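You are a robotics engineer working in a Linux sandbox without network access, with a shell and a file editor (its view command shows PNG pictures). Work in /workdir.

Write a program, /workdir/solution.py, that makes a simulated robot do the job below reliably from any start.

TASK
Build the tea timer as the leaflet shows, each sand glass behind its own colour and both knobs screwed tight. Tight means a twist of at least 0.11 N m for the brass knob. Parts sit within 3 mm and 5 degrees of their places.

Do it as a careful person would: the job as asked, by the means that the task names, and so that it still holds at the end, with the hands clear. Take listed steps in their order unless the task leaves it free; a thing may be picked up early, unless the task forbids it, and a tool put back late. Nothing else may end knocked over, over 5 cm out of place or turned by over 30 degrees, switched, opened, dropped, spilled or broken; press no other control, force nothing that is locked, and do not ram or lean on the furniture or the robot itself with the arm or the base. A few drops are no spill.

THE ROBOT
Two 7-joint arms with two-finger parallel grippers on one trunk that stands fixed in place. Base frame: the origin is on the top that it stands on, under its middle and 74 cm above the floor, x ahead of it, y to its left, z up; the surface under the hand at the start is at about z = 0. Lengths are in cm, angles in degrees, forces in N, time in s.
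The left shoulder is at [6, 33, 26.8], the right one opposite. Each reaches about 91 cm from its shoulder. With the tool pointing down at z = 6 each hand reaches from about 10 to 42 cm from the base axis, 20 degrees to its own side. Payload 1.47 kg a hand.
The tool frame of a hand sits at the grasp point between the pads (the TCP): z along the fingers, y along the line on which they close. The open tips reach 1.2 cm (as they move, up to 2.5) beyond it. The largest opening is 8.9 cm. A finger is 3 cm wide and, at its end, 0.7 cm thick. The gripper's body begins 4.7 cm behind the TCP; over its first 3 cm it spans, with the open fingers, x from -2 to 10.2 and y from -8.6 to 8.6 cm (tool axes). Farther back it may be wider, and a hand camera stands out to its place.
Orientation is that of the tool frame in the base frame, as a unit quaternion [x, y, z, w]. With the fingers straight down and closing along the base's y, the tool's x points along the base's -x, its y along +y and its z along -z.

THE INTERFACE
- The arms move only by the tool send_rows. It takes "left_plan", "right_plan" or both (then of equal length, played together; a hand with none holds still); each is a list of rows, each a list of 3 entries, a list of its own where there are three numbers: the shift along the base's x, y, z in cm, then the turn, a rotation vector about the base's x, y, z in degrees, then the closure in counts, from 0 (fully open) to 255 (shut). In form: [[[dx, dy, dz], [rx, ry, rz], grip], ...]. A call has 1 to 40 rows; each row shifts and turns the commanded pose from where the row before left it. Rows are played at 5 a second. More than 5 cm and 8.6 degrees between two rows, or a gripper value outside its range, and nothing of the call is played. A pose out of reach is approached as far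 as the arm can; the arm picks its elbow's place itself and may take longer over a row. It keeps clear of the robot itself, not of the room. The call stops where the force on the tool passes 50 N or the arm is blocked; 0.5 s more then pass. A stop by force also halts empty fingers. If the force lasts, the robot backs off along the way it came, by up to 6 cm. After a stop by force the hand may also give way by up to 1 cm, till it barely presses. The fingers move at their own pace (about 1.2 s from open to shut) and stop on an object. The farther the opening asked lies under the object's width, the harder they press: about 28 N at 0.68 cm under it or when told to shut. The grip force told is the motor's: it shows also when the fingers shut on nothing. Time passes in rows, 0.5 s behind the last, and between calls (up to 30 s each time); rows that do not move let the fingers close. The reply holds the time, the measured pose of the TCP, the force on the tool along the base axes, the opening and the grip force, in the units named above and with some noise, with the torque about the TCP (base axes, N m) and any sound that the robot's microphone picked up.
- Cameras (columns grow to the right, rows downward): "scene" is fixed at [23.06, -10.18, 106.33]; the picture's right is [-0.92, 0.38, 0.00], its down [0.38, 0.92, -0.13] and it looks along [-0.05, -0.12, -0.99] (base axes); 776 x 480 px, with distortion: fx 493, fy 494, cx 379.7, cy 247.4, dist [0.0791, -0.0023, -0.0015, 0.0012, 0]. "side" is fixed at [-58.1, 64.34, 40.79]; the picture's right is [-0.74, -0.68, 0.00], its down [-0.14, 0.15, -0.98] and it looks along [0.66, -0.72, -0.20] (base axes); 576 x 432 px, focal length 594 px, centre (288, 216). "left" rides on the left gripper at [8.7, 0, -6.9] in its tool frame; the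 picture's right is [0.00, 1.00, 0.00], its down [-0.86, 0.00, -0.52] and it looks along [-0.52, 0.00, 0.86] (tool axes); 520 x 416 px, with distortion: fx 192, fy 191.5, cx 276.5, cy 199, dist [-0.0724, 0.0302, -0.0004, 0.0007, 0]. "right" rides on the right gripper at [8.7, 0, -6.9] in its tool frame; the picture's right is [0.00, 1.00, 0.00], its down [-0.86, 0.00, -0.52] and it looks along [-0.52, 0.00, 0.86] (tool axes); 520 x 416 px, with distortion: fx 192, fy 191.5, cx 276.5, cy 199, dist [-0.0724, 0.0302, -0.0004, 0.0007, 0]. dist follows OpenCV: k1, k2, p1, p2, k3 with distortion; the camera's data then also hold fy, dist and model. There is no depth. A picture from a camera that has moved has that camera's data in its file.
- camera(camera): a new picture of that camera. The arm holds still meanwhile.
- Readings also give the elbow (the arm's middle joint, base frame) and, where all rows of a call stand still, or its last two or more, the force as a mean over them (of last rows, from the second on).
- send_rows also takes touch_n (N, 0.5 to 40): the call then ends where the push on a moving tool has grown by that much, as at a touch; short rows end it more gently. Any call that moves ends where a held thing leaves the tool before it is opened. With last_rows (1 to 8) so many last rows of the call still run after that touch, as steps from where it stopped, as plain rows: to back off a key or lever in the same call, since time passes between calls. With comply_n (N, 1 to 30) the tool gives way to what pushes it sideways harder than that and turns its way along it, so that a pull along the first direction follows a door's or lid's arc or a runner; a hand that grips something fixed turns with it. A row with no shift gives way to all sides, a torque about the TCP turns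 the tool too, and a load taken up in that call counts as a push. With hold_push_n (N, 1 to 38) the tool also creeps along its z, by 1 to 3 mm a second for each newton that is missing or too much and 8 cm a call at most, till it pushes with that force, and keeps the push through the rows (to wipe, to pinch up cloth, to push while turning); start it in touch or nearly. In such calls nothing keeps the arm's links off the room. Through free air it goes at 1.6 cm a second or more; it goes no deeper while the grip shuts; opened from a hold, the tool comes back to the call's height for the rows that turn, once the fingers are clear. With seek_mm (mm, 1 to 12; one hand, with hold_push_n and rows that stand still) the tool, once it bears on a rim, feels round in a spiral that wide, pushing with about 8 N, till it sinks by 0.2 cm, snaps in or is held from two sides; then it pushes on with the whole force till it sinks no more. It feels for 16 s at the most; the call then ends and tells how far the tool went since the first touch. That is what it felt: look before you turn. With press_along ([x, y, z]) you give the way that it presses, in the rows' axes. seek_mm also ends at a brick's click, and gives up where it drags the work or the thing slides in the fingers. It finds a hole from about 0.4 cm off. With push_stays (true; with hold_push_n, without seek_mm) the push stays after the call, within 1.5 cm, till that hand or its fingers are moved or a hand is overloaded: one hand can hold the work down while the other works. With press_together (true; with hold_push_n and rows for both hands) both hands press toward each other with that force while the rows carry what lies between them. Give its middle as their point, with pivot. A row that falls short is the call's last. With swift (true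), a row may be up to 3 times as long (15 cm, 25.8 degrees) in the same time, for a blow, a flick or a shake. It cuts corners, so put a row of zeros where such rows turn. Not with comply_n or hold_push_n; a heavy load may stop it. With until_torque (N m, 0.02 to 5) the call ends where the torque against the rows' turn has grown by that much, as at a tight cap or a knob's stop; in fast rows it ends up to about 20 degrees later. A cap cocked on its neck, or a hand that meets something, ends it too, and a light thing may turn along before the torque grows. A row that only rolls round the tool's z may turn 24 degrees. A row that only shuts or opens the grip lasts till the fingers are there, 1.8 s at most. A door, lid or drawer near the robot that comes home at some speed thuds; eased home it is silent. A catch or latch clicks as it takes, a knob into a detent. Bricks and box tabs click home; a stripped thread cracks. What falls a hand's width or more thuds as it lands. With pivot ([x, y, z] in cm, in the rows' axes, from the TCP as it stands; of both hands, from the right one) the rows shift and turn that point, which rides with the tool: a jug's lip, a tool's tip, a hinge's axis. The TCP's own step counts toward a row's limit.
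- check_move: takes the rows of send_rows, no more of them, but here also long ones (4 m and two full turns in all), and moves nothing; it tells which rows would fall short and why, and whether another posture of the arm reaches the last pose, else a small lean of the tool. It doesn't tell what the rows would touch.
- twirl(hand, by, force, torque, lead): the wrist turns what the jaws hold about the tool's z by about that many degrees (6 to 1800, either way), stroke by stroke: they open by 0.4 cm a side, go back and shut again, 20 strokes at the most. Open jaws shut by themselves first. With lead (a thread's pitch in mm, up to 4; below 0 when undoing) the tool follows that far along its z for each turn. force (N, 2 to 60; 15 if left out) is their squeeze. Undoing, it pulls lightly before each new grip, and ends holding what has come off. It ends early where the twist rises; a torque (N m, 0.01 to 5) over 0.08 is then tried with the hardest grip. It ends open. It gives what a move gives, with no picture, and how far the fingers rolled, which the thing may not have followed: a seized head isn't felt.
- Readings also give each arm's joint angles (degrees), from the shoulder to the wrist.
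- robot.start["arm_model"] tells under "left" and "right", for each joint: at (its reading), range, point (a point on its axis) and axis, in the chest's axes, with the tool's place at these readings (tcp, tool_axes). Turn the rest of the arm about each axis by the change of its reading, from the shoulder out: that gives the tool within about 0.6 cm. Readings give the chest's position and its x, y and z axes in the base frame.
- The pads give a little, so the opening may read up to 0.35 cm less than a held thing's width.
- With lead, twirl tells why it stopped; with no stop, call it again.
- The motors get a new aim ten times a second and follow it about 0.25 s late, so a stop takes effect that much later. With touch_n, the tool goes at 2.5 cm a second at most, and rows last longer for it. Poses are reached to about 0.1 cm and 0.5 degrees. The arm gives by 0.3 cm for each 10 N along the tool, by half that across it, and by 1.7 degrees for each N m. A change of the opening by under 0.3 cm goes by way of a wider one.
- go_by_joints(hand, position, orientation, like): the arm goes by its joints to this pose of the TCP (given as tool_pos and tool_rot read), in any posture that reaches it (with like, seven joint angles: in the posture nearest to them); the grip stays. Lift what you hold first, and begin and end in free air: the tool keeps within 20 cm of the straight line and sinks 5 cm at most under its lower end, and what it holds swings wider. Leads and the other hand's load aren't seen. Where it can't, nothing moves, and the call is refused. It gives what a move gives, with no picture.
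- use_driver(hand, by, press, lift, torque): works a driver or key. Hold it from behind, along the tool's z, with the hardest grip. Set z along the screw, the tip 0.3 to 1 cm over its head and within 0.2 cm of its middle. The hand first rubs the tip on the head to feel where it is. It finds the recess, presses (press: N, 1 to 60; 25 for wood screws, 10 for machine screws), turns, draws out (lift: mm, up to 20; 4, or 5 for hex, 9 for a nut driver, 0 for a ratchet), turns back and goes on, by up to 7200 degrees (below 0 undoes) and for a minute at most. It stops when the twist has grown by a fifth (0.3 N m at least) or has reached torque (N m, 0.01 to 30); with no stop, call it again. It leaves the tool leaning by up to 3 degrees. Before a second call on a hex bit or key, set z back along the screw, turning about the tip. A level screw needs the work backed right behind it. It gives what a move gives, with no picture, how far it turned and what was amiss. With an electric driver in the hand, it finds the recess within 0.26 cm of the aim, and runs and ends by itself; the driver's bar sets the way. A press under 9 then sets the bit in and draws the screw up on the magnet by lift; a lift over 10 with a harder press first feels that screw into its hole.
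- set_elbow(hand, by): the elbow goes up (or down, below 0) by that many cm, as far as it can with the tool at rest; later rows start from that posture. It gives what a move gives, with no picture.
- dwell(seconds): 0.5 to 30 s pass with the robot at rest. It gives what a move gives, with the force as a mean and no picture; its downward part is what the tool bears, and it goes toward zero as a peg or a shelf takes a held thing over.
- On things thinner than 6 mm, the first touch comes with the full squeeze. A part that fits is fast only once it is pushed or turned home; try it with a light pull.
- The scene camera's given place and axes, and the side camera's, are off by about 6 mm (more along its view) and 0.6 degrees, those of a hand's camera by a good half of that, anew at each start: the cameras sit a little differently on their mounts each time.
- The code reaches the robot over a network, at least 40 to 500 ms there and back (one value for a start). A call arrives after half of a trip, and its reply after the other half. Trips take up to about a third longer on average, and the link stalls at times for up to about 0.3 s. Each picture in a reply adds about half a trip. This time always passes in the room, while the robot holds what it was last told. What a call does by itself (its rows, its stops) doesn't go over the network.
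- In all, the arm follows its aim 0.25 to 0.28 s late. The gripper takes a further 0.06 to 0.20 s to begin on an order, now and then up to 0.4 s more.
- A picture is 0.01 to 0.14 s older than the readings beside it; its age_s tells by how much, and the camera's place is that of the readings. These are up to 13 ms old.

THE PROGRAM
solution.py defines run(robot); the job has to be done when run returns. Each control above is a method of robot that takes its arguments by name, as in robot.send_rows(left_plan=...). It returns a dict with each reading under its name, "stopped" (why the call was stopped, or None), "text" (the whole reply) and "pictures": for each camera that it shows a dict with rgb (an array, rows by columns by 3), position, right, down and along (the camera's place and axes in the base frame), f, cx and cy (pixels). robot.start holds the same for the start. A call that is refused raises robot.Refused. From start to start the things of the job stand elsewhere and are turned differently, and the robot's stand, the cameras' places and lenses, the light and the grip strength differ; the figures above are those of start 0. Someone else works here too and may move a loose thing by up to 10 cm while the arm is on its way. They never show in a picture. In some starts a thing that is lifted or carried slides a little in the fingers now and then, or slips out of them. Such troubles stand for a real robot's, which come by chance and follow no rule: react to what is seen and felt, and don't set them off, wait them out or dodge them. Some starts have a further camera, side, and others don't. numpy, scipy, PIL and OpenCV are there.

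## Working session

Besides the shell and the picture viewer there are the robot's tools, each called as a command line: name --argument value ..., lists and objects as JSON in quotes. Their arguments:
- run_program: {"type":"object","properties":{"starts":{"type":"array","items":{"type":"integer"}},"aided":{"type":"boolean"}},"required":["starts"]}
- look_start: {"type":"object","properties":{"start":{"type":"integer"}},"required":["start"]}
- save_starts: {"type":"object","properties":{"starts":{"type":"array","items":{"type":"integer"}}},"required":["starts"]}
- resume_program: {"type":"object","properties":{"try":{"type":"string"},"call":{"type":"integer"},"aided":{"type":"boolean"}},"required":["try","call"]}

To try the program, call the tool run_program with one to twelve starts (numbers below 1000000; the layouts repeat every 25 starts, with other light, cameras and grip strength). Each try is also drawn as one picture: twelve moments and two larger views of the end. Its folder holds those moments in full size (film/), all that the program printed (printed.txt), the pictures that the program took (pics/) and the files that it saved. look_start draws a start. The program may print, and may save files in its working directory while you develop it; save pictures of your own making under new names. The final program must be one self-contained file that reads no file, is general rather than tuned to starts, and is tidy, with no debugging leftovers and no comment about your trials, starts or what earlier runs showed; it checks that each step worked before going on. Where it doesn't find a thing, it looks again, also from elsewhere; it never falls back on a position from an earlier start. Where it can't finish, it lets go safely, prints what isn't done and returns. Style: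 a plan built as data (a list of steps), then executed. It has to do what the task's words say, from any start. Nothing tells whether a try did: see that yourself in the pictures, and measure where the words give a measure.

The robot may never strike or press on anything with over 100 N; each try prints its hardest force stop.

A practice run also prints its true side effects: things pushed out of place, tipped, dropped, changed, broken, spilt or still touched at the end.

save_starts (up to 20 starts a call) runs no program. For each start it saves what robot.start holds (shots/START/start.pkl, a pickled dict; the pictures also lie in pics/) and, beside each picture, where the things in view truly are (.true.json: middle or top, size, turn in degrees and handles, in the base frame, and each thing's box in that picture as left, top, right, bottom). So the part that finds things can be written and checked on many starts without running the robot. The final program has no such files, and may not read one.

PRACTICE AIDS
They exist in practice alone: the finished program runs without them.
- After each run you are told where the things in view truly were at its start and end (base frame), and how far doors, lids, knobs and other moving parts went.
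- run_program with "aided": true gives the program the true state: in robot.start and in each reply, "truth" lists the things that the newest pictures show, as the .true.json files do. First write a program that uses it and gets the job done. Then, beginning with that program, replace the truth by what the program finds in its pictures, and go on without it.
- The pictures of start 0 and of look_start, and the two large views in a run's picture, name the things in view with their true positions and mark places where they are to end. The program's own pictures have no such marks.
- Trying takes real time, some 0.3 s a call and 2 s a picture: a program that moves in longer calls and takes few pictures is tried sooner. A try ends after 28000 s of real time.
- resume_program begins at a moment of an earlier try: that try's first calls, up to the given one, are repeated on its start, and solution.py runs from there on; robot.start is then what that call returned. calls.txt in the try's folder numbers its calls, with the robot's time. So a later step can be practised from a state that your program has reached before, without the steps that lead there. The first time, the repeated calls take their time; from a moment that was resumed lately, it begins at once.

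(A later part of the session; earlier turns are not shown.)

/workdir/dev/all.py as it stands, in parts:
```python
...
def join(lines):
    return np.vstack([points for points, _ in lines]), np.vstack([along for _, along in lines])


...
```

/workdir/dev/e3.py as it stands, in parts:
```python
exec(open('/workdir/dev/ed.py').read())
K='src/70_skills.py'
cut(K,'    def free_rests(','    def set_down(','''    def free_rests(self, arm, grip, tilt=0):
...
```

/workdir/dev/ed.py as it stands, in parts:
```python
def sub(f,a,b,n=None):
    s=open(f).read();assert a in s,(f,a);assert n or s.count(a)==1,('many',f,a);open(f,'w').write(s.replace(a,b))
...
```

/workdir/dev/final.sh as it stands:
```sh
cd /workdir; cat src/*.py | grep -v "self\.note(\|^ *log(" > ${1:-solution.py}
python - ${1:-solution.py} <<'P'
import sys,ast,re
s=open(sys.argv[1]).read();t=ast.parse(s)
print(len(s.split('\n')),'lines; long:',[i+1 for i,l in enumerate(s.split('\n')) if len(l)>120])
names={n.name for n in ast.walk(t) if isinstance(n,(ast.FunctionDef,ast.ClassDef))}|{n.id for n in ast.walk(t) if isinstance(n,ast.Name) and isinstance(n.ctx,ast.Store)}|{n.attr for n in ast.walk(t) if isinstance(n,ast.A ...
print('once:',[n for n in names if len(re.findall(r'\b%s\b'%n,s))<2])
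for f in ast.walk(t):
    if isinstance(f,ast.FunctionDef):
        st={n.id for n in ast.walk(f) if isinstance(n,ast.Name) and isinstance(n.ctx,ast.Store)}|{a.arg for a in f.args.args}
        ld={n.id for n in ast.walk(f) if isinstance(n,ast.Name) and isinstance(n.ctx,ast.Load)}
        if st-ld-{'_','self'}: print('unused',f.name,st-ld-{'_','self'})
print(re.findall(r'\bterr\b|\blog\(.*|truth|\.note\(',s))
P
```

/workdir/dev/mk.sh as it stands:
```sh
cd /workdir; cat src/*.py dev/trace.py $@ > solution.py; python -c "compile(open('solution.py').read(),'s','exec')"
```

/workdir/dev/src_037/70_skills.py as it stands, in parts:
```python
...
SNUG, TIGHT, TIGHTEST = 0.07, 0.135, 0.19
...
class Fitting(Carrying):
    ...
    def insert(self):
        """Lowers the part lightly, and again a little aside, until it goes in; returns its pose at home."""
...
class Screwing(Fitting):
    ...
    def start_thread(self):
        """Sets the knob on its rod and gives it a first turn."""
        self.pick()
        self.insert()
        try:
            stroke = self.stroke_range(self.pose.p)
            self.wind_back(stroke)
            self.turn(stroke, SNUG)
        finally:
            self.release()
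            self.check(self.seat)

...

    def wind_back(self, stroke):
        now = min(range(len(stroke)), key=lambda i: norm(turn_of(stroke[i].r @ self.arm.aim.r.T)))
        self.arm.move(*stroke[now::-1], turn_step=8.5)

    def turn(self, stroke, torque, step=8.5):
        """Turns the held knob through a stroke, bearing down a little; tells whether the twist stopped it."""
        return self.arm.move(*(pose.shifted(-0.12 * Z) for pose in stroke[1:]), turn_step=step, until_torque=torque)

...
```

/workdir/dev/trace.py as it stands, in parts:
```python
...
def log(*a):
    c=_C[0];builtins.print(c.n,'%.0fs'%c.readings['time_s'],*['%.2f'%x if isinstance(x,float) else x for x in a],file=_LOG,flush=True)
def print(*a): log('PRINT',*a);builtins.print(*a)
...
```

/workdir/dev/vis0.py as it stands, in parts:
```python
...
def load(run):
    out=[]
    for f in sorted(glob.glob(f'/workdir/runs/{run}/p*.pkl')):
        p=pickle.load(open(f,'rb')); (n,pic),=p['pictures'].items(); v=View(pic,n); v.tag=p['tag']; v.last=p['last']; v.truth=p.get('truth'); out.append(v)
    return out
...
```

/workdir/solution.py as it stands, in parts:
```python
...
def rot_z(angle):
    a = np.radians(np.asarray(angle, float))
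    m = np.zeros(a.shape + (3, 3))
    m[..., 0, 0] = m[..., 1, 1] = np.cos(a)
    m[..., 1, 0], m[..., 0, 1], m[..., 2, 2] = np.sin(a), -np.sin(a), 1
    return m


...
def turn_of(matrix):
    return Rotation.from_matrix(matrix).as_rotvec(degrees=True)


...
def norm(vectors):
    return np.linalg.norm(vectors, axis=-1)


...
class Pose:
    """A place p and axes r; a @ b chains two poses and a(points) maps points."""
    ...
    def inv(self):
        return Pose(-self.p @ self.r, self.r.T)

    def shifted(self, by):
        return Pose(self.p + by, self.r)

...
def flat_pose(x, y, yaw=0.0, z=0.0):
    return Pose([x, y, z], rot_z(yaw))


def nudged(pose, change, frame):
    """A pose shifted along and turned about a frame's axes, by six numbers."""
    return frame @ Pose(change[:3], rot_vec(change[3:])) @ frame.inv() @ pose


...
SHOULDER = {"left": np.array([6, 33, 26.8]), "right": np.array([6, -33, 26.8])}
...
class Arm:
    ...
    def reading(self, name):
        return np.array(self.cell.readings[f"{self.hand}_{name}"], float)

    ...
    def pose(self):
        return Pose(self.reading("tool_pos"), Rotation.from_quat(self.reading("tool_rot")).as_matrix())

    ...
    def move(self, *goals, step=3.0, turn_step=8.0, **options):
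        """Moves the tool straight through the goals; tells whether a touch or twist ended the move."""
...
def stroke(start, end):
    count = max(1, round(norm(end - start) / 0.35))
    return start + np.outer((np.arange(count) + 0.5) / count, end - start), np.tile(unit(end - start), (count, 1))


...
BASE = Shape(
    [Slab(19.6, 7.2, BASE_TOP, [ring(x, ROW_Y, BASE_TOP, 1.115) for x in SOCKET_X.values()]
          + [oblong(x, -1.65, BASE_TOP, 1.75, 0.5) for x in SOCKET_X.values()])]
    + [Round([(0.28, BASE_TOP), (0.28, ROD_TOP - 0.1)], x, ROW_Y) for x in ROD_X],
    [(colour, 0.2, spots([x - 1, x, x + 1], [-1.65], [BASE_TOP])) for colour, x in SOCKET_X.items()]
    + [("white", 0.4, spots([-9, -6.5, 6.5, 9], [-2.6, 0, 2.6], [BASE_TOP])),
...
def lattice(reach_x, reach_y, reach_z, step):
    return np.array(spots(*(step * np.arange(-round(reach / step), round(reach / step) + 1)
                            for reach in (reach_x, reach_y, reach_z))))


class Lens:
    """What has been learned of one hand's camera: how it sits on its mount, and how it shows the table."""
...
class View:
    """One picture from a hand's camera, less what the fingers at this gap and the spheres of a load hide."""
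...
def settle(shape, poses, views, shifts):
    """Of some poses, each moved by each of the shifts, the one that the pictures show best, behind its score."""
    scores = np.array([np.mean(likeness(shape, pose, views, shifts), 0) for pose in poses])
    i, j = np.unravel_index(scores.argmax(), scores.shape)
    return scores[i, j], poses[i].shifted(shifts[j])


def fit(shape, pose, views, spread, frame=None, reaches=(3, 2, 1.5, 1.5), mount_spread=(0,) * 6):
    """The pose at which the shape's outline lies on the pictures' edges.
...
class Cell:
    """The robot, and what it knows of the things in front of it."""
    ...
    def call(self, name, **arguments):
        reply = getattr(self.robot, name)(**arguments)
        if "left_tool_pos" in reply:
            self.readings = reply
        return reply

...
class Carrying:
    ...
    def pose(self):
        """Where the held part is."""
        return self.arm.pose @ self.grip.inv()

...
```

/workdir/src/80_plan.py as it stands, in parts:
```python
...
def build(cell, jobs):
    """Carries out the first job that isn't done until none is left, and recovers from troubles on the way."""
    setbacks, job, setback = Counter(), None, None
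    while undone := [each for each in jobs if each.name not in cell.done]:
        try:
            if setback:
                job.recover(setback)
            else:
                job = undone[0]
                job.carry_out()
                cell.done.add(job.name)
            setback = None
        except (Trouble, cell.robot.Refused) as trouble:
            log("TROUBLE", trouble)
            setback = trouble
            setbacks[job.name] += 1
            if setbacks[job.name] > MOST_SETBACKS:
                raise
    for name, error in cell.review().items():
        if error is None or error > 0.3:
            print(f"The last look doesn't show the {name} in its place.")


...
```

```bash
cd /workdir && ls runs/044_start11596/pics | head -8; cat > dev/c10.py <<'P'
import sys,json,glob,os
exec(open('/workdir/solution.py').read())
from PIL import Image
run=sys.argv[1];pose=flat_pose(*eval(sys.argv[2]));L={h:Lens() for h in SHOULDER};last=None
for f in sorted(glob.glob('/workdir/runs/%s/pics/*.png'%run)):
    h=f[:-4].split('_')[-1]
    if h not in L or os.path.basename(f).startswith('000'): continue
    j=json.load(open(f[:-4]+'.json'));j['rgb']=np.array(Image.open(f).convert('RGB'))
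    eye=Pose(j['position'],np.column_stack([j[n] for n in('right','down','along')]))
    mount=Pose([8.7,0,-6.9],Rotation.from_matrix(np.array([[0,1,0],[-.857,0,-.515],[-.515,0,.857]]).T).as_matrix())
    tool=eye@mount.inv();v=View(j,L[h],tool,4.)
    if norm((tool.p-pose.p)[:2])>15: continue
    s,p=settle(BASE,[Pose(pose.p,rot_z(t)@pose.r) for t in range(-12,13,2)],[v],lattice(2,2,0,.2));p=fit(BASE,p,[v],[1,1,0,0,0,3])
    if s>.4: pose=p
    print(os.path.basename(f)[:-4],'z%.0f'%tool.p[2],'%.2f'%s,p.p[:2].round(1),'%.0f'%p.yaw,end=' | ')
P
python dev/c10.py 044_start11596 "23.4,-19.7,-14"
```

```text
000_left.json
000_left.png
000_right.json
000_right.png
000_scene.json
000_scene.png
000_side.json
000_side.png
012_right z32 0.87 [ 24.  -19.9] -14 | 017_right z32 0.86 [ 23.8 -19.9] -14 | 021_right z32 0.87 [ 23.8 -20.1] -14 | 031_right z19 0.88 [ 23.8 -20. ] -14 | 036_right z19 0.90 [ 23.6 -19.2] -14 | 042_right z19 0.90 [ 23. -20.] -14 | 069_right z26 0.86 [ 23.9 -20.2] -14 | 073_right z14 0.79 [ 23.9 -20.2] -14 | 084_right z19 0.81 [ 23.9 -20.2] -14 | 109_right z26 0.77 [ 24.  -19.9] -14 | 112_right z14 0.69 [ 23.9 -20. ] -14 | 125_right z19 0.69 [ 24.  -19.9] -14 | 149_right z26 0.58 [ 23.9 -20. ] -14 | 152_right z14 0.41 [ 23.8 -20. ] -14 | 162_right z19 0.59 [ 23.8 -20. ] -14 | 187_right z26 0.47 [ 23.5 -19.1] -14 | 190_right z23 0.47 [ 23.5 -19.1] -14 | 208_right z19 0.40 [ 23.6 -19.2] -14 | 231_right z26 0.51 [ 24.  -19.8] -14 | 234_right z23 0.46 [ 23.9 -19.8] -14 | 254_right z19 0.35 [ 24.3 -20. ] -15 | 279_right z26 0.53 [ 23.8 -20.3] -14 | 283_right z16 0.06 [ 24.2 -18.6] -13 | 317_right z21 0.20 [ 24.  -20.2] -14 | 340_right z26 0.24 [ 23.  -20.1] -14 | 344_right z17 0.17 [ 22.1 -19.1] -25 | 362_right z23 0.55 [ 23.8 -18.4] -1 | 370_right z30 0.64 [ 23.3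 -18.1] 2 | 373_right z30 0.54 [ 23.9 -18.2] 5 | 376_right z30 0.20 [ 22.1 -17.5] 0 | 383_right z20 0.23 [ 24. -18.] 2 | 443_right z23 0.20 [ 24.1 -17.2] 3 | 465_right z26 0.22 [ 23.6 -17.1] -7 | 468_right z17 0.35 [ 23.8 -17.1] 4 | 488_right z23 0.27 [ 22.3 -17.9] 12 | 497_right z20 0.24 [ 23.9 -18. ] 3 | 556_right z23 0.17 [ 21.7 -19.2] 5 | 562_right z30 0.16 [ 23.7 -17. ] -4 | 565_right z30 0.17 [ 23.4 -17.6] -6 | 568_right z30 0.37 [ 24.3 -17.7] -1 | 
```

View /workdir/runs/044_start11596/film.png

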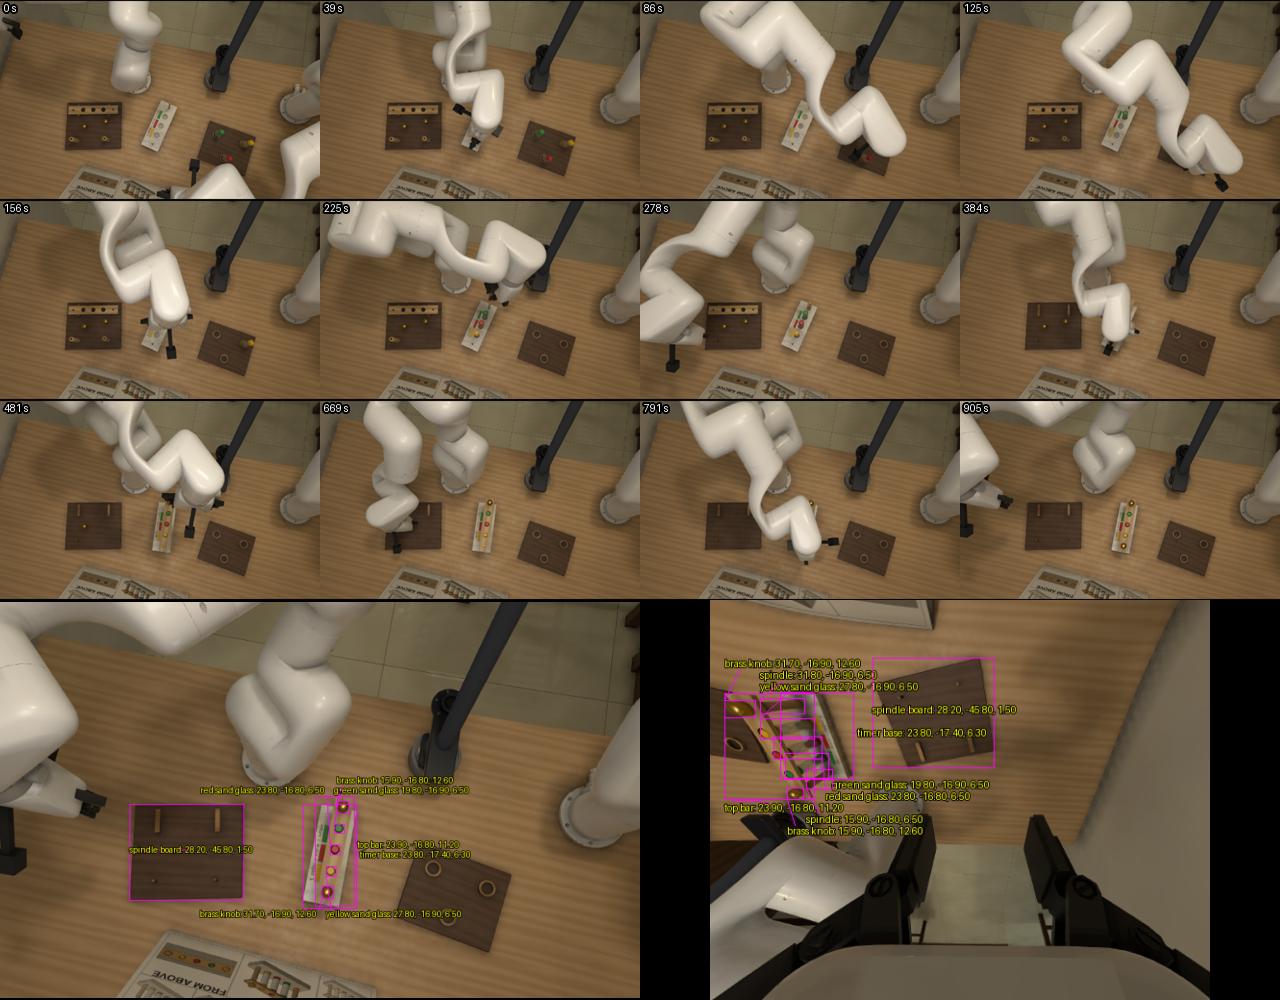

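```bash
cd /workdir && awk '$2>395 && $2<490' runs/044_start11596/calls.txt | awk '{printf "%s %s %s; ",$1,$2,substr($4,1,4)}'; echo; grep -h "confirm base True" runs/04[12]*/log.txt runs/037*/log.txt | awk '{for(i=1;i<=NF;i++) if($i=="d"){s=""; for(j=i+1;j<=NF;j++) s=s" "$j; sub(/.*\] /,"",s)}}END{}'; python - <<'P'
import re,glob
for f in sorted(glob.glob('/workdir/runs/0[34][127]_*/log.txt')):
    L=open(f).read().split('\n')
    for i,l in enumerate(L):
        m=re.search(r'confirm base (True|False) \[.*?\] d \[(.*?)\] (\S+)',l)
        if m and (m[1]=='False' or abs(float(m[3]))>2.4 or max(abs(float(x)) for x in m[2].split())>.6):
            prev=[p for p in L[:i] if 'TWIST' not in p][-1]
            print(f[14:26],m[1],m[2],m[3],'<-',' '.join(prev.split()[2:8]))
P
```

```text
282 401.2 send; 283 402.2 send; 284 402.4 chec; 285 403.4 send; 286 405.1 go_b; 287 405.3 chec; 288 406.3 send; 289 408.5 send; 290 409.4 send; 291 409.5 came; 292 410.8 send; 293 413.3 send; 294 414.8 send; 295 416.4 send; 296 419.2 send; 297 419.3 chec; 298 420.4 send; 299 422.3 go_b; 300 422.4 chec; 301 423.6 send; 302 424.4 send; 303 424.6 came; 304 426.4 send; 305 427.2 send; 306 427.3 came; 307 428.7 send; 308 431.0 send; 309 432.2 send; 310 433.6 send; 311 435.3 send; 312 436.7 send; 313 437.9 send; 314 439.0 send; 315 441.5 send; 316 446.3 send; 317 453.3 send; 318 455.4 send; 319 456.6 send; 320 457.6 send; 321 458.9 send; 322 459.7 send; 323 459.8 came; 324 461.6 send; 325 462.4 send; 326 462.5 chec; 327 463.8 send; 328 465.2 send; 329 467.0 go_b; 330 467.8 send; 331 467.9 came; 332 470.3 go_b; 333 471.1 send; 334 471.3 came; 335 473.5 go_b; 336 474.4 send; 337 474.5 came; 338 481.2 go_b; 339 481.4 chec; 340 482.6 send; 341 483.9 send; 342 484.7 send; 343 484.8 came; 344 486.8 send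; 345 489.7 send; 
031_start190 True 0.72 0.44 -3.9 <- first knob range 24 184 T-est
032_start193 True  0.22 -0.13 2.7 <- first knob range 104 104 T-est
032_start195 True -0.86 -0.71 4.2 <- second knob range 104 104 T-est
032_start195 True  0.07 -0.04 3.6 <- second knob check [0.9 1. ]
037_start235 True -0.15  0.42 -5.0 <- first knob tight 11 2 True
037_start241 True 0.09 0.64 1.3 <- second knob range 104 104 T-est
041_start251 True -0.59 -0.42 -6.5 <- first knob range 88 120
041_start252 True 0.16 0.13 2.5 <- second knob range 136 56
041_start258 True -0.05 -0.96 1.7 <- first knob range 104 104
041_start258 True -0.44 -0.13 -3.4 <- second knob range 104 104
041_start259 True 0.02 0.22 -2.8 <- first knob range 104 104
042_start266 True -0.07 -1.09 4.6 <- first knob range 104 104
042_start270 True -0.69 -0.06 -3.1 <- first knob range 160 48
```

```bash
cd /workdir && cp solution.py dev/final_044.py && rm -rf dev/src_044 && cp -r src dev/src_044 && cat > dev/exp19.py <<'P'
def _run(robot):
    c=Cell(robot);a=c.arms['right'];a.closure=255
    c.call('camera',camera='right')
    def st(tag):
        T={t['name']+str(t['centre'][2]>10):t for t in c.T};k=T['brass knobTrue'];b=T['timer baseFalse']
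        log(tag,'yaw %.0f'%a.pose.yaw,a.pose.p,'M',a.reading('moment')[2],'F',a.reading('contact_force'),'knob',k['yaw'],k['centre'],k['tilt'],'base',b['yaw'],b['centre'],b['tilt'])
    st('start');log(a.pose.tilt,a.reading('grip_force'))
    axis=a.pose(2.65*Z)
    for way,n in ((1,7),(-1,13)):
      for i in range(n):
        a.move(nudged(a.aim,[0,0,0,0,0,8*way],Pose(axis)),nudged(a.aim,[0,0,0,0,0,16*way],Pose(axis)),turn_step=8.5);st('')
      a.move(a.aim.shifted(-.12*Z))
P
sh dev/mk.sh dev/exp19.py
```

```text
(no output)
```

resume_program --try "044_start11596" --call 315 --aided true

```text
start 11596: the program ran to its end; ended at 463 s after 22 calls; force stops 0; side effects: timer knob0 is still touched; picture: runs/045_start11596/film.png
truly, at the start (base frame, cm): timer base middle [23.4, -19.7, 6.3], turned -14.0 degrees; green sand glass middle [22.6, 3.2, 6.0], turned 170.0 degrees; red sand glass middle [31.4, 7.3, 6.0], turned 170.0 degrees; yellow sand glass middle [24.4, 14.0, 6.0], turned 170.0 degrees; top bar middle [22.3, -47.0, 2.5], turned -78.0 degrees; spindle middle [32.9, -38.7, 5.2], turned -168.0 degrees; spindle middle [35.3, -50.4, 5.2], turned -168.0 degrees; brass knob middle [25.9, -41.2, 1.9], turned 149.0 degrees; brass knob middle [29.4, -49.1, 1.9], turned -168.0 degrees; tea timer leaflet middle [55.1, -25.8, 13.3], turned -94.0 degrees; sand glass board middle [26.9, 8.0, 0.9], turned -100.0 degrees; spindle board middle [28.2, -45.8, 1.5], turned -78.0 degrees
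truly, at the end (base frame, cm): timer base middle [23.4, -19.8, 6.3], turned -14.0 degrees; green sand glass middle [19.6, -18.3, 6.5], turned -174.0 degrees; red sand glass middle [23.5, -19.2, 6.5], turned 141.0 degrees; yellow sand glass middle [27.4, -20.3, 6.5], turned 157.0 degrees; top bar middle [23.6, -19.2, 11.3], turned -14.0 degrees; spindle middle [15.8, -17.3, 6.5], turned -48.0 degrees; spindle middle [31.2, -21.2, 6.5], turned -159.0 degrees; brass knob middle [15.8, -17.3, 13.2], turned 60.0 degrees; brass knob middle [29.4, -49.1, 1.9], turned -168.0 degrees; sand glass board middle [26.9, 8.0, 0.9], turned -100.0 degrees; spindle board middle [28.2, -45.8, 1.5], turned -78.0 degrees; tea timer leaflet middle [55.1, -25.8, 13.3], turned -94.0 degrees
```

```bash
cd /workdir && cp dev/final_044.py solution.py; cat runs/045*/log.txt | sed 's/  */ /g' | cut -c1-200
```

```text
1 442s start yaw -13 [ 16.4 -17.48 15.29] M 0.04 F [-3.8 -0.3 1.6] knob 165.00 [15.9, -17.4, 13.2] 0 base -13.00 [23.4, -19.8, 6.3] 0
1 442s 165.08 28.1
2 443s yaw 2 [ 16.54 -17.27 15.3 ] M -0.09 F [-0.8 -1.5 -2.3] knob 168.00 [15.9, -17.3, 13.2] 0 base -13.00 [23.4, -19.8, 6.3] 0
3 444s yaw 18 [ 16.52 -17.17 15.32] M -0.25 F [-0.2 -0.7 -3.1] knob 168.00 [15.9, -17.4, 13.2] 0 base -13.00 [23.4, -19.8, 6.3] 0
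4 445s yaw 34 [ 16.44 -16.95 15.37] M 0.01 F [ 0.7 -2. -0.7] knob -175.00 [15.9, -17.3, 13.2] 0 base -13.00 [23.4, -19.8, 6.3] 0
5 446s yaw 51 [ 16.32 -16.79 15.47] M 0.00 F [ 0.2 -2.8 -1.2] knob -159.00 [15.9, -17.3, 13.4] 0 base -13.00 [23.4, -19.8, 6.3] 0
6 447s yaw 67 [ 16.17 -16.66 15.44] M 0.03 F [ 0.5 -2.4 1. ] knob -143.00 [15.9, -17.3, 13.3] 0 base -13.00 [23.4, -19.8, 6.3] 0
7 448s yaw 83 [ 15.99 -16.68 15.36] M -0.01 F [-0.1 -0.9 0. ] knob -127.00 [15.9, -17.4, 13.2] 0 base -13.00 [23.4, -19.8, 6.3] 0
8 449s yaw 99 [ 15.8 -16.64 15.4 ] M -0.02 F [ 0.8 -3. -1.8] knob -111.00 [15.9, -17.3, 13.3] 0 base -13.00 [23.4, -19.8, 6.3] 0
10 451s yaw 83 [ 15.99 -16.58 15.34] M 0.03 F [ 2.3 -2.7 2.8] knob -127.00 [15.9, -17.3, 13.2] 1 base -13.00 [23.4, -19.7, 6.3] 1
11 452s yaw 66 [ 16.15 -16.59 15.34] M 0.05 F [ 1.3 -3.1 1.8] knob -143.00 [15.9, -17.2, 13.2] 1 base -14.00 [23.4, -19.8, 6.3] 1
12 453s yaw 50 [ 16.28 -16.76 15.3 ] M 0.02 F [ 0.7 -1.5 0.2] knob -158.00 [15.9, -17.3, 13.2] 0 base -14.00 [23.4, -19.8, 6.3] 0
13 454s yaw 34 [ 16.4 -16.99 15.31] M 0.01 F [ 0.3 -3. 1.6] knob -175.00 [15.9, -17.4, 13.2] 0 base -14.00 [23.4, -19.8, 6.3] 0
14 455s yaw 19 [ 16.49 -17.11 15.31] M 0.01 F [ 0.5 -1.3 0.1] knob 170.00 [15.9, -17.3, 13.2] 0 base -14.00 [23.4, -19.8, 6.3] 0
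15 456s yaw 3 [ 16.53 -17.31 15.28] M -0.01 F [ 0.3 -1.7 0.4] knob 154.00 [15.8, -17.4, 13.2] 0 base -14.00 [23.4, -19.8, 6.3] 0
16 457s yaw -13 [ 16.51 -17.47 15.32] M 0.04 F [ 0.5 -2.4 1.2] knob 138.00 [15.9, -17.3, 13.2] 0 base -14.00 [23.4, -19.8, 6.3] 0
17 458s yaw -30 [ 16.46 -17.69 15.28] M 0.01 F [ 2.7 -2.2 -1.1] knob 122.00 [15.8, -17.3, 13.2] 0 base -14.00 [23.4, -19.9, 6.3] 0
18 459s yaw -45 [ 16.34 -17.8 15.29] M -0.01 F [-1.6 -1. 0.1] knob 106.00 [15.8, -17.3, 13.2] 0 base -14.00 [23.4, -19.8, 6.3] 0
19 460s yaw -62 [ 16.18 -17.96 15.27] M 0.00 F [-2.2 -0.8 0.1] knob 90.00 [15.8, -17.4, 13.2] 0 base -14.00 [23.4, -19.9, 6.3] 0
20 461s yaw -77 [ 16. -18.01 15.29] M 0.02 F [-2.6 -0.1 1.6] knob 74.00 [15.8, -17.3, 13.2] 0 base -14.00 [23.4, -19.9, 6.3] 0
21 462s yaw -92 [ 15.82 -17.99 15.26] M -0.01 F [ 0.1 -2.4 1.3] knob 60.00 [15.8, -17.3, 13.2] 0 base -14.00 [23.4, -19.8, 6.3] 0
22 463s send_rows ["right hand out of reach, approached as far as the arm can: row 1 (row 1: the arm would meet the robot's body; "]
22 463s EXC Traceback (most recent call last):
 File "solution.py", line 1948, in run
 try: _run(robot)
 ~~~~^^^^^^^
 File "solution.py", line 1979, in _run
 a.move(nudged(a.aim,[0,0,0,0,0,8*way],Pose(axis)),nudged(a.aim,[0,0,0,0,0,16*way],Pose(axis)),turn_step=8.5);st('')
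 ~~~~~~^^^^^^^^^^^^^^^^^^^^^^^^^^^^^^^^^^^^^^^^^^^^^^^^^^^^^^^^^^^^^^^^^^^^^^^^^^^^^^^^^^^^^^^^^^^^^^^^^^^^^^
 File "solution.py", line 356, in move
 raise Trouble(f"the {self.hand} arm's move ended early: {reply['stopped'] or 'out of reach'}")
<run_path>.Trouble: the right arm's move ended early: out of reach

22 463s end
```

```bash
cd /workdir && python - <<'P'
import sys; sys.path.insert(0,'dev')
from ed import *
f='src/70_skills.py'
sub(f,'''        """Sets the knob on its rod and gives it a first turn."""''','''        """Sets the knob on its rod, turns it back as far as it goes freely, and gives it a first turn."""''')
sub(f,'''            self.wind_back(stroke)
            self.turn(stroke, SNUG)
''','''            self.wind_back(stroke, until_torque=TIGHT)
            self.turn(stroke[self.place_in(stroke[:-1]):], SNUG)
''')
sub(f,'''    def wind_back(self, stroke):
        now = min(range(len(stroke)), key=lambda i: norm(turn_of(stroke[i].r @ self.arm.aim.r.T)))
        self.arm.move(*stroke[now::-1], turn_step=8.5)
''','''    def place_in(self, stroke):
        return min(range(len(stroke)), key=lambda i: norm(turn_of(stroke[i].r @ self.arm.aim.r.T)))

    def wind_back(self, stroke, **options):
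        self.arm.move(*stroke[self.place_in(stroke)::-1], turn_step=8.5, **options)
''')
f='src/80_plan.py'
sub(f,'''            log("TROUBLE", trouble)
''','''            log("TROUBLE", trouble)
            print(f"Setback with the {job.name}: {trouble}.")
''')
P
sh dev/final.sh; md5sum solution.py
```

```text
1889 lines; long: []
once: ['__call__', '__matmul__', 'run']
unused edges {'eye'}
['log((cv2.GaussianBlur(self.image, (0, 0), 0.6) + 6) / (self.lens.table + 6))', 'log(self.image + 12)']
a6a4c9be88024658bdee225ce7d222ad  solution.py
```

run_program --starts '[20000,21126,22254,23381,24508,25635,26762,27889,29016,30143,31270,32396]'

```text
start 20000: the program ran to its end; ended at 1168 s after 692 calls; force stops 0; side effects: none; picture: runs/046_start20000/film.png
truly, at the start (base frame, cm): timer base middle [22.0, -17.9, 6.3], turned -36.0 degrees; green sand glass middle [19.4, 1.7, 6.0], turned 177.0 degrees; red sand glass middle [27.7, 6.8, 6.0], turned 177.0 degrees; yellow sand glass middle [20.0, 12.7, 6.0], turned 177.0 degrees; top bar middle [23.3, -42.9, 2.5], turned -96.0 degrees; spindle middle [35.9, -38.1, 5.2], turned 174.0 degrees; spindle middle [34.6, -50.1, 5.2], turned 174.0 degrees; brass knob middle [30.1, -32.8, 1.9], turned -131.0 degrees; brass knob middle [28.5, -44.9, 1.9], turned 156.0 degrees; tea timer leaflet middle [53.8, -14.3, 13.3], turned -90.0 degrees; spindle board middle [29.3, -43.5, 1.5], turned -96.0 degrees; sand glass board middle [23.2, 7.0, 0.9], turned -93.0 degrees
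truly, at the end (base frame, cm): timer base middle [22.1, -17.8, 6.3], turned -36.0 degrees; green sand glass middle [19.2, -15.0, 6.5], turned 126.0 degrees; red sand glass middle [22.5, -17.3, 6.5], turned -159.0 degrees; yellow sand glass middle [25.7, -19.6, 6.5], turned 126.0 degrees; top bar middle [22.4, -17.4, 11.2], turned -36.0 degrees; spindle middle [16.0, -12.7, 6.5], turned -40.0 degrees; spindle middle [28.9, -22.0, 6.5], turned -132.0 degrees; brass knob middle [16.1, -12.7, 12.6], turned -93.0 degrees; brass knob middle [28.9, -22.0, 12.6], turned -176.0 degrees; spindle board middle [29.3, -43.5, 1.5], turned -96.0 degrees
Setback with the second knob: the second knob isn't where it should be.
Setback with the second knob: the right arm was stopped on its way: stopped (right hand): the held thing left the tool; the commanded pose is now the measured one.
All steps are done.

start 21126: the program ran to its end; ended at 1020 s after 511 calls; force stops 0; side effects: none; picture: runs/046_start21126/film.png
truly, at the start (base frame, cm): timer base middle [22.5, -18.1, 6.3], turned -37.0 degrees; green sand glass middle [20.7, 2.6, 6.0], turned 175.0 degrees; red sand glass middle [29.2, 7.3, 6.0], turned 175.0 degrees; yellow sand glass middle [21.7, 13.5, 6.0], turned 175.0 degrees; top bar middle [22.3, -44.9, 2.5], turned -82.0 degrees; spindle middle [33.4, -37.4, 5.2], turned -172.0 degrees; spindle middle [35.0, -49.2, 5.2], turned -172.0 degrees; brass knob middle [26.9, -37.6, 1.9], turned 104.0 degrees; brass knob middle [28.7, -52.9, 1.9], turned 51.0 degrees; tea timer leaflet middle [53.5, -18.8, 13.3], turned -86.0 degrees; sand glass board middle [24.7, 7.7, 0.9], turned -95.0 degrees
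truly, at the end (base frame, cm): timer base middle [22.6, -17.6, 6.3], turned -34.0 degrees; green sand glass middle [19.6, -14.9, 6.5], turned 156.0 degrees; red sand glass middle [23.0, -17.1, 6.5], turned 113.0 degrees; yellow sand glass middle [26.2, -19.2, 6.5], turned -173.0 degrees; top bar middle [22.9, -17.1, 11.2], turned -34.0 degrees; spindle middle [16.4, -12.7, 6.5], turned -86.0 degrees; spindle middle [29.5, -21.4, 6.5], turned -65.0 degrees; brass knob middle [16.4, -12.7, 12.6], turned 118.0 degrees; brass knob middle [29.5, -21.4, 12.6], turned 56.0 degrees; spindle board middle [28.3, -44.1, 1.5], turned -82.0 degrees
All steps are done.

start 22254: the program ran to its end; ended at 1337 s after 758 calls; force stops 0; side effects: none; picture: runs/046_start22254/film.png
truly, at the start (base frame, cm): timer base middle [23.0, -23.9, 6.3], turned 179.0 degrees; green sand glass middle [17.8, -9.6, 6.0], turned -158.0 degrees; red sand glass middle [23.1, -1.5, 6.0], turned -158.0 degrees; yellow sand glass middle [13.6, 0.5, 6.0], turned -158.0 degrees; top bar middle [18.8, -41.9, 2.5], turned -89.0 degrees; spindle middle [30.7, -35.7, 5.2], turned -179.0 degrees; spindle middle [30.8, -47.7, 5.2], turned -179.0 degrees; brass knob middle [25.2, -38.3, 1.9], turned -179.0 degrees; brass knob middle [29.9, -62.0, 1.0], turned -170.0 degrees; tea timer leaflet middle [49.7, -32.5, 13.3], turned -84.0 degrees; sand glass board middle [18.9, -3.2, 0.9], turned -68.0 degrees
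truly, at the end (base frame, cm): timer base middle [22.9, -24.0, 6.3], turned 179.0 degrees; green sand glass middle [26.8, -24.6, 6.5], turned 115.0 degrees; red sand glass middle [22.9, -24.6, 6.5], turned -99.0 degrees; yellow sand glass middle [18.9, -24.5, 6.5], turned -152.0 degrees; top bar middle [22.8, -24.5, 11.2], turned -1.0 degrees; spindle middle [30.8, -24.6, 6.5], turned -146.0 degrees; spindle middle [15.0, -24.4, 6.5], turned 108.0 degrees; brass knob middle [15.0, -24.4, 12.6], turned -135.0 degrees; brass knob middle [30.8, -24.7, 12.6], turned 144.0 degrees; spindle board middle [24.8, -41.9, 1.5], turned -90.0 degrees; tea timer leaflet middle [49.8, -32.5, 13.3], turned -84.0 degrees
Setback with the first knob: the right arm's move ended early: stopped in row 1 (right hand): the held thing left the tool; the commanded pose is now the measured one.
All steps are done.

start 23381: the program ran to its end; ended at 918 s after 484 calls; force stops 0; side effects: none; picture: runs/046_start23381/film.png
truly, at the start (base frame, cm): timer base middle [25.8, -17.8, 6.3], turned -50.0 degrees; green sand glass middle [24.4, 0.5, 6.0], turned -174.0 degrees; red sand glass middle [31.9, 6.8, 6.0], turned -174.0 degrees; yellow sand glass middle [23.3, 11.5, 6.0], turned -174.0 degrees; top bar middle [18.7, -41.5, 2.5], turned -94.0 degrees; spindle middle [31.1, -36.4, 5.2], turned 176.0 degrees; spindle middle [30.3, -48.3, 5.2], turned 176.0 degrees; brass knob middle [26.4, -39.5, 1.9], turned 144.0 degrees; brass knob middle [26.5, -44.4, 1.9], turned 84.0 degrees; tea timer leaflet middle [50.0, -13.1, 13.3], turned -93.0 degrees; sand glass board middle [27.4, 6.4, 0.9], turned -84.0 degrees
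truly, at the end (base frame, cm): timer base middle [26.0, -17.7, 6.3], turned -51.0 degrees; green sand glass middle [23.9, -14.2, 6.5], turned 165.0 degrees; red sand glass middle [26.6, -17.4, 6.5], turned 134.0 degrees; yellow sand glass middle [28.9, -20.5, 6.5], turned -176.0 degrees; top bar middle [26.5, -17.4, 11.2], turned -51.0 degrees; spindle middle [21.5, -11.2, 6.5], turned -178.0 degrees; spindle middle [31.5, -23.6, 6.5], turned -81.0 degrees; brass knob middle [21.6, -11.2, 12.6], turned -167.0 degrees; brass knob middle [31.4, -23.5, 12.6], turned 95.0 degrees; spindle board middle [24.7, -41.9, 1.5], turned -94.0 degrees
All steps are done.

start 24508: the program ran to its end; ended at 923 s after 535 calls; force stops 0; side effects: none; picture: runs/046_start24508/film.png
truly, at the start (base frame, cm): timer base middle [21.3, -18.1, 6.3], turned 152.0 degrees; green sand glass middle [22.7, 0.4, 6.0], turned 179.0 degrees; red sand glass middle [30.8, 5.9, 6.0], turned 179.0 degrees; yellow sand glass middle [22.8, 11.4, 6.0], turned 179.0 degrees; top bar middle [22.0, -46.8, 2.5], turned -81.0 degrees; spindle middle [33.0, -39.1, 5.2], turned -171.0 degrees; spindle middle [34.8, -50.9, 5.2], turned -171.0 degrees; brass knob middle [25.3, -36.3, 1.9], turned -134.0 degrees; brass knob middle [29.0, -49.3, 1.9], turned -171.0 degrees; tea timer leaflet middle [54.8, -26.6, 13.3], turned -87.0 degrees; sand glass board middle [26.3, 5.9, 0.9], turned -91.0 degrees; spindle board middle [27.9, -45.9, 1.5], turned -81.0 degrees
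truly, at the end (base frame, cm): timer base middle [21.1, -18.1, 6.3], turned 151.0 degrees; green sand glass middle [24.2, -20.6, 6.5], turned -176.0 degrees; red sand glass middle [20.8, -18.6, 6.5], turned -178.0 degrees; yellow sand glass middle [17.3, -16.6, 6.5], turned -165.0 degrees; top bar middle [20.8, -18.5, 11.2], turned -29.0 degrees; spindle middle [27.7, -22.4, 6.5], turned -168.0 degrees; spindle middle [13.9, -14.7, 6.5], turned -130.0 degrees; brass knob middle [27.7, -22.5, 12.6], turned -153.0 degrees; brass knob middle [13.9, -14.7, 12.6], turned -65.0 degrees; spindle board middle [27.9, -45.9, 1.5], turned -81.0 degrees
All steps are done.

start 25635: the program ran to its end; ended at 1087 s after 619 calls; force stops 0; side effects: none; picture: runs/046_start25635/film.png
truly, at the start (base frame, cm): timer base middle [18.5, -18.0, 6.3], turned -140.0 degrees; green sand glass middle [23.4, -0.4, 6.0], turned -160.0 degrees; red sand glass middle [29.1, 7.5, 6.0], turned -160.0 degrees; yellow sand glass middle [19.7, 9.9, 6.0], turned -160.0 degrees; top bar middle [18.6, -39.6, 2.5], turned -90.0 degrees; spindle middle [30.6, -33.7, 5.2], turned 180.0 degrees; spindle middle [30.5, -45.7, 5.2], turned 180.0 degrees; brass knob middle [25.1, -36.2, 1.9], turned 180.0 degrees; brass knob middle [28.7, -53.4, 1.0], turned 94.0 degrees; tea timer leaflet middle [51.8, -25.7, 13.3], turned -98.0 degrees; sand glass board middle [24.8, 5.9, 0.9], turned -70.0 degrees
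truly, at the end (base frame, cm): timer base middle [18.4, -18.3, 6.3], turned -143.0 degrees; green sand glass middle [21.9, -16.4, 6.5], turned -153.0 degrees; red sand glass middle [18.7, -18.8, 6.5], turned -167.0 degrees; yellow sand glass middle [15.6, -21.2, 6.5], turned -123.0 degrees; top bar middle [18.7, -18.8, 11.2], turned 37.0 degrees; spindle middle [25.0, -14.1, 6.5], turned -143.0 degrees; spindle middle [12.5, -23.6, 6.5], turned -20.0 degrees; brass knob middle [25.0, -14.0, 12.6], turned 160.0 degrees; brass knob middle [12.5, -23.6, 12.6], turned 108.0 degrees; spindle board middle [24.5, -39.7, 1.5], turned -90.0 degrees
All steps are done.

start 26762: the program ran to its end; ended at 1055 s after 548 calls; force stops 0; side effects: none; picture: runs/046_start26762/film.png
truly, at the start (base frame, cm): timer base middle [19.4, -1.4, 6.3], turned -75.0 degrees; green sand glass middle [27.5, 18.9, 6.0], turned -174.0 degrees; red sand glass middle [35.0, 25.2, 6.0], turned -174.0 degrees; yellow sand glass middle [26.5, 29.9, 6.0], turned -174.0 degrees; top bar middle [26.2, -28.5, 2.5], turned -75.0 degrees; spindle middle [36.2, -19.6, 5.2], turned -165.0 degrees; spindle middle [39.3, -31.2, 5.2], turned -165.0 degrees; brass knob middle [31.6, -23.4, 1.9], turned -165.0 degrees; brass knob middle [34.1, -28.8, 1.9], turned 30.0 degrees; tea timer leaflet middle [60.6, -9.7, 13.3], turned -90.0 degrees; spindle board middle [32.0, -26.9, 1.5], turned -75.0 degrees; sand glass board middle [30.5, 24.8, 0.9], turned -84.0 degrees
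truly, at the end (base frame, cm): timer base middle [19.4, -1.5, 6.3], turned -74.0 degrees; green sand glass middle [18.8, 2.5, 6.5], turned -151.0 degrees; red sand glass middle [19.9, -1.3, 6.5], turned 171.0 degrees; yellow sand glass middle [21.1, -5.2, 6.5], turned -174.0 degrees; top bar middle [19.9, -1.4, 11.2], turned -75.0 degrees; spindle middle [22.1, -9.0, 6.5], turned -104.0 degrees; spindle middle [17.9, 6.3, 6.5], turned -122.0 degrees; brass knob middle [22.1, -8.9, 12.6], turned -132.0 degrees; brass knob middle [17.8, 6.3, 12.6], turned 93.0 degrees; sand glass board middle [30.5, 24.8, 0.9], turned -84.0 degrees; spindle board middle [32.0, -26.9, 1.5], turned -75.0 degrees
Setback with the first spindle: the right arm was stopped on its way: stopped (right hand): the held thing left the tool; the commanded pose is now the measured one.
All steps are done.

start 27889: the program ran to its end; ended at 1115 s after 626 calls; force stops 0; side effects: none; picture: runs/046_start27889/film.png
truly, at the start (base frame, cm): timer base middle [17.6, -19.6, 6.3], turned 169.0 degrees; green sand glass middle [24.1, 1.1, 6.0], turned -162.0 degrees; red sand glass middle [30.1, 8.7, 6.0], turned -162.0 degrees; yellow sand glass middle [20.8, 11.5, 6.0], turned -162.0 degrees; top bar middle [21.0, -44.5, 2.5], turned -95.0 degrees; spindle middle [33.5, -39.5, 5.2], turned 175.0 degrees; spindle middle [32.5, -51.5, 5.2], turned 175.0 degrees; brass knob middle [29.2, -34.8, 1.9], turned -162.0 degrees; brass knob middle [28.6, -45.2, 1.9], turned 44.0 degrees; tea timer leaflet middle [52.3, -14.6, 13.3], turned -100.0 degrees; sand glass board middle [25.8, 7.4, 0.9], turned -72.0 degrees
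truly, at the end (base frame, cm): timer base middle [17.7, -19.8, 6.3], turned 170.0 degrees; green sand glass middle [21.5, -21.0, 6.5], turned 150.0 degrees; red sand glass middle [17.6, -20.3, 6.5], turned -115.0 degrees; yellow sand glass middle [13.6, -19.7, 6.5], turned -142.0 degrees; top bar middle [17.6, -20.3, 11.2], turned -10.0 degrees; spindle middle [25.4, -21.7, 6.5], turned -167.0 degrees; spindle middle [9.9, -19.0, 6.5], turned 90.0 degrees; brass knob middle [9.8, -19.0, 12.6], turned -74.0 degrees; brass knob middle [25.4, -21.7, 12.6], turned 180.0 degrees; spindle board middle [27.0, -45.0, 1.5], turned -95.0 degrees
Setback with the first knob: the right arm's move ended early: stopped in row 1 (right hand): the held thing left the tool; the commanded pose is now the measured one.
All steps are done.

start 29016: the program ran to its end; ended at 989 s after 540 calls; force stops 0; side effects: none; picture: runs/046_start29016/film.png
truly, at the start (base frame, cm): timer base middle [21.3, -17.0, 6.3], turned 162.0 degrees; green sand glass middle [20.2, 1.7, 6.0], turned -175.0 degrees; red sand glass middle [27.6, 7.9, 6.0], turned -175.0 degrees; yellow sand glass middle [19.1, 12.6, 6.0], turned -175.0 degrees; top bar middle [20.0, -41.6, 2.5], turned -108.0 degrees; spindle middle [33.2, -39.7, 5.2], turned 162.0 degrees; spindle middle [29.5, -51.1, 5.2], turned 162.0 degrees; brass knob middle [21.6, -26.9, 1.0], turned 142.0 degrees; brass knob middle [25.0, -47.0, 1.9], turned 162.0 degrees; tea timer leaflet middle [51.6, -25.0, 13.3], turned -85.0 degrees; spindle board middle [25.7, -43.5, 1.5], turned -108.0 degrees; sand glass board middle [23.1, 7.5, 0.9], turned -85.0 degrees
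truly, at the end (base frame, cm): timer base middle [21.5, -16.7, 6.3], turned 159.0 degrees; green sand glass middle [25.1, -18.7, 6.5], turned 135.0 degrees; red sand glass middle [21.3, -17.3, 6.5], turned 180.0 degrees; yellow sand glass middle [17.5, -15.9, 6.5], turned -106.0 degrees; top bar middle [21.3, -17.3, 11.2], turned -21.0 degrees; spindle middle [28.7, -20.2, 6.5], turned -144.0 degrees; spindle middle [13.9, -14.4, 6.5], turned -160.0 degrees; brass knob middle [28.7, -20.1, 12.6], turned 123.0 degrees; brass knob middle [13.9, -14.5, 12.6], turned -97.0 degrees; spindle board middle [25.7, -43.5, 1.5], turned -108.0 degrees
All steps are done.

start 30143: the program ran to its end; ended at 959 s after 565 calls; force stops 0; side effects: none; picture: runs/046_start30143/film.png
truly, at the start (base frame, cm): timer base middle [21.2, 1.9, 6.3], turned -103.0 degrees; green sand glass middle [18.9, 22.9, 6.0], turned 152.0 degrees; red sand glass middle [28.6, 23.9, 6.0], turned 152.0 degrees; yellow sand glass middle [24.1, 32.6, 6.0], turned 152.0 degrees; top bar middle [19.6, -24.0, 2.5], turned -90.0 degrees; spindle middle [31.5, -17.9, 5.2], turned -180.0 degrees; spindle middle [31.6, -29.9, 5.2], turned -180.0 degrees; brass knob middle [26.8, -15.0, 1.9], turned 119.0 degrees; brass knob middle [26.1, -27.4, 1.9], turned -180.0 degrees; tea timer leaflet middle [49.6, -5.5, 13.3], turned -93.0 degrees; spindle board middle [25.6, -23.9, 1.5], turned -90.0 degrees; sand glass board middle [24.6, 26.1, 0.9], turned -118.0 degrees
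truly, at the end (base frame, cm): timer base middle [21.1, 1.9, 6.3], turned -104.0 degrees; green sand glass middle [22.7, 5.6, 6.5], turned 78.0 degrees; red sand glass middle [21.8, 1.8, 6.5], turned 124.0 degrees; yellow sand glass middle [20.8, -2.1, 6.5], turned 78.0 degrees; top bar middle [21.7, 1.7, 11.2], turned -104.0 degrees; spindle middle [23.5, 9.5, 6.5], turned -113.0 degrees; spindle middle [19.8, -6.0, 6.5], turned -103.0 degrees; brass knob middle [23.6, 9.4, 12.6], turned 134.0 degrees; brass knob middle [19.9, -5.9, 12.6], turned 153.0 degrees; spindle board middle [25.5, -23.9, 1.5], turned -90.0 degrees
Setback with the first knob: the first knob has slipped out of the fingers.
All steps are done.

start 31270: the program ran to its end; ended at 1182 s after 696 calls; force stops 0; side effects: none; picture: runs/046_start31270/film.png
truly, at the start (base frame, cm): timer base middle [22.9, -13.0, 6.3], turned -65.0 degrees; green sand glass middle [25.5, 6.6, 6.0], turned 166.0 degrees; red sand glass middle [34.6, 10.1, 6.0], turned 166.0 degrees; yellow sand glass middle [28.2, 17.3, 6.0], turned 166.0 degrees; top bar middle [25.0, -36.5, 2.5], turned -90.0 degrees; spindle middle [37.0, -30.5, 5.2], turned -180.0 degrees; spindle middle [37.0, -42.5, 5.2], turned -180.0 degrees; brass knob middle [32.4, -35.0, 1.9], turned 86.0 degrees; brass knob middle [34.4, -48.7, 1.0], turned 114.0 degrees; tea timer leaflet middle [52.4, -21.7, 13.3], turned -90.0 degrees; sand glass board middle [30.2, 11.1, 0.9], turned -104.0 degrees; spindle board middle [31.0, -36.5, 1.5], turned -90.0 degrees
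truly, at the end (base frame, cm): timer base middle [22.5, -13.2, 6.3], turned -67.0 degrees; green sand glass middle [21.5, -9.3, 6.5], turned 144.0 degrees; red sand glass middle [23.1, -13.0, 6.5], turned 174.0 degrees; yellow sand glass middle [24.6, -16.6, 6.5], turned 114.0 degrees; top bar middle [23.1, -13.0, 11.2], turned -67.0 degrees; spindle middle [19.9, -5.7, 6.5], turned -156.0 degrees; spindle middle [26.1, -20.2, 6.5], turned -96.0 degrees; brass knob middle [20.0, -5.7, 12.6], turned -174.0 degrees; brass knob middle [26.2, -20.3, 12.6], turned -177.0 degrees; spindle board middle [31.0, -36.5, 1.5], turned -90.0 degrees
Setback with the second knob: the second knob doesn't go in.
Setback with the second knob: the second knob doesn't go in.
All steps are done.

start 32396: the program ran to its end; ended at 888 s after 467 calls; force stops 0; side effects: none; picture: runs/046_start32396/film.png
truly, at the start (base frame, cm): timer base middle [23.4, -19.7, 6.3], turned -14.0 degrees; green sand glass middle [22.6, 3.2, 6.0], turned 170.0 degrees; red sand glass middle [31.4, 7.3, 6.0], turned 170.0 degrees; yellow sand glass middle [24.4, 14.0, 6.0], turned 170.0 degrees; top bar middle [22.3, -47.0, 2.5], turned -78.0 degrees; spindle middle [32.9, -38.7, 5.2], turned -168.0 degrees; spindle middle [35.3, -50.4, 5.2], turned -168.0 degrees; brass knob middle [25.9, -41.2, 1.9], turned 149.0 degrees; brass knob middle [29.4, -49.1, 1.9], turned -168.0 degrees; tea timer leaflet middle [55.1, -25.8, 13.3], turned -94.0 degrees; sand glass board middle [26.9, 8.0, 0.9], turned -100.0 degrees
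truly, at the end (base frame, cm): timer base middle [23.4, -20.0, 6.3], turned -15.0 degrees; green sand glass middle [19.7, -18.4, 6.5], turned -175.0 degrees; red sand glass middle [23.5, -19.4, 6.5], turned 140.0 degrees; yellow sand glass middle [27.3, -20.5, 6.5], turned 125.0 degrees; top bar middle [23.5, -19.5, 11.2], turned -15.0 degrees; spindle middle [16.0, -17.4, 6.5], turned -157.0 degrees; spindle middle [31.2, -21.5, 6.5], turned -64.0 degrees; brass knob middle [15.9, -17.4, 12.6], turned -64.0 degrees; brass knob middle [31.2, -21.5, 12.6], turned -122.0 degrees; spindle board middle [28.2, -45.8, 1.5], turned -78.0 degrees
All steps are done.
```

```bash
cd /workdir && md5sum solution.py && wc -l solution.py && python -c "import ast;ast.parse(open('solution.py').read());print('ok')" && grep -nE "open\(|truth|pickle|imwrite|\.save\(" solution.py; ls -d runs/046*; ls runs/046_start20000
```

```text
a6a4c9be88024658bdee225ce7d222ad  solution.py
1888 solution.py
ok
runs/046_start20000
runs/046_start21126
runs/046_start22254
runs/046_start23381
runs/046_start24508
runs/046_start25635
runs/046_start26762
runs/046_start27889
runs/046_start29016
runs/046_start30143
runs/046_start31270
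runs/046_start32396
calls.txt
film
film.png
pics
printed.txt
solution.py
```

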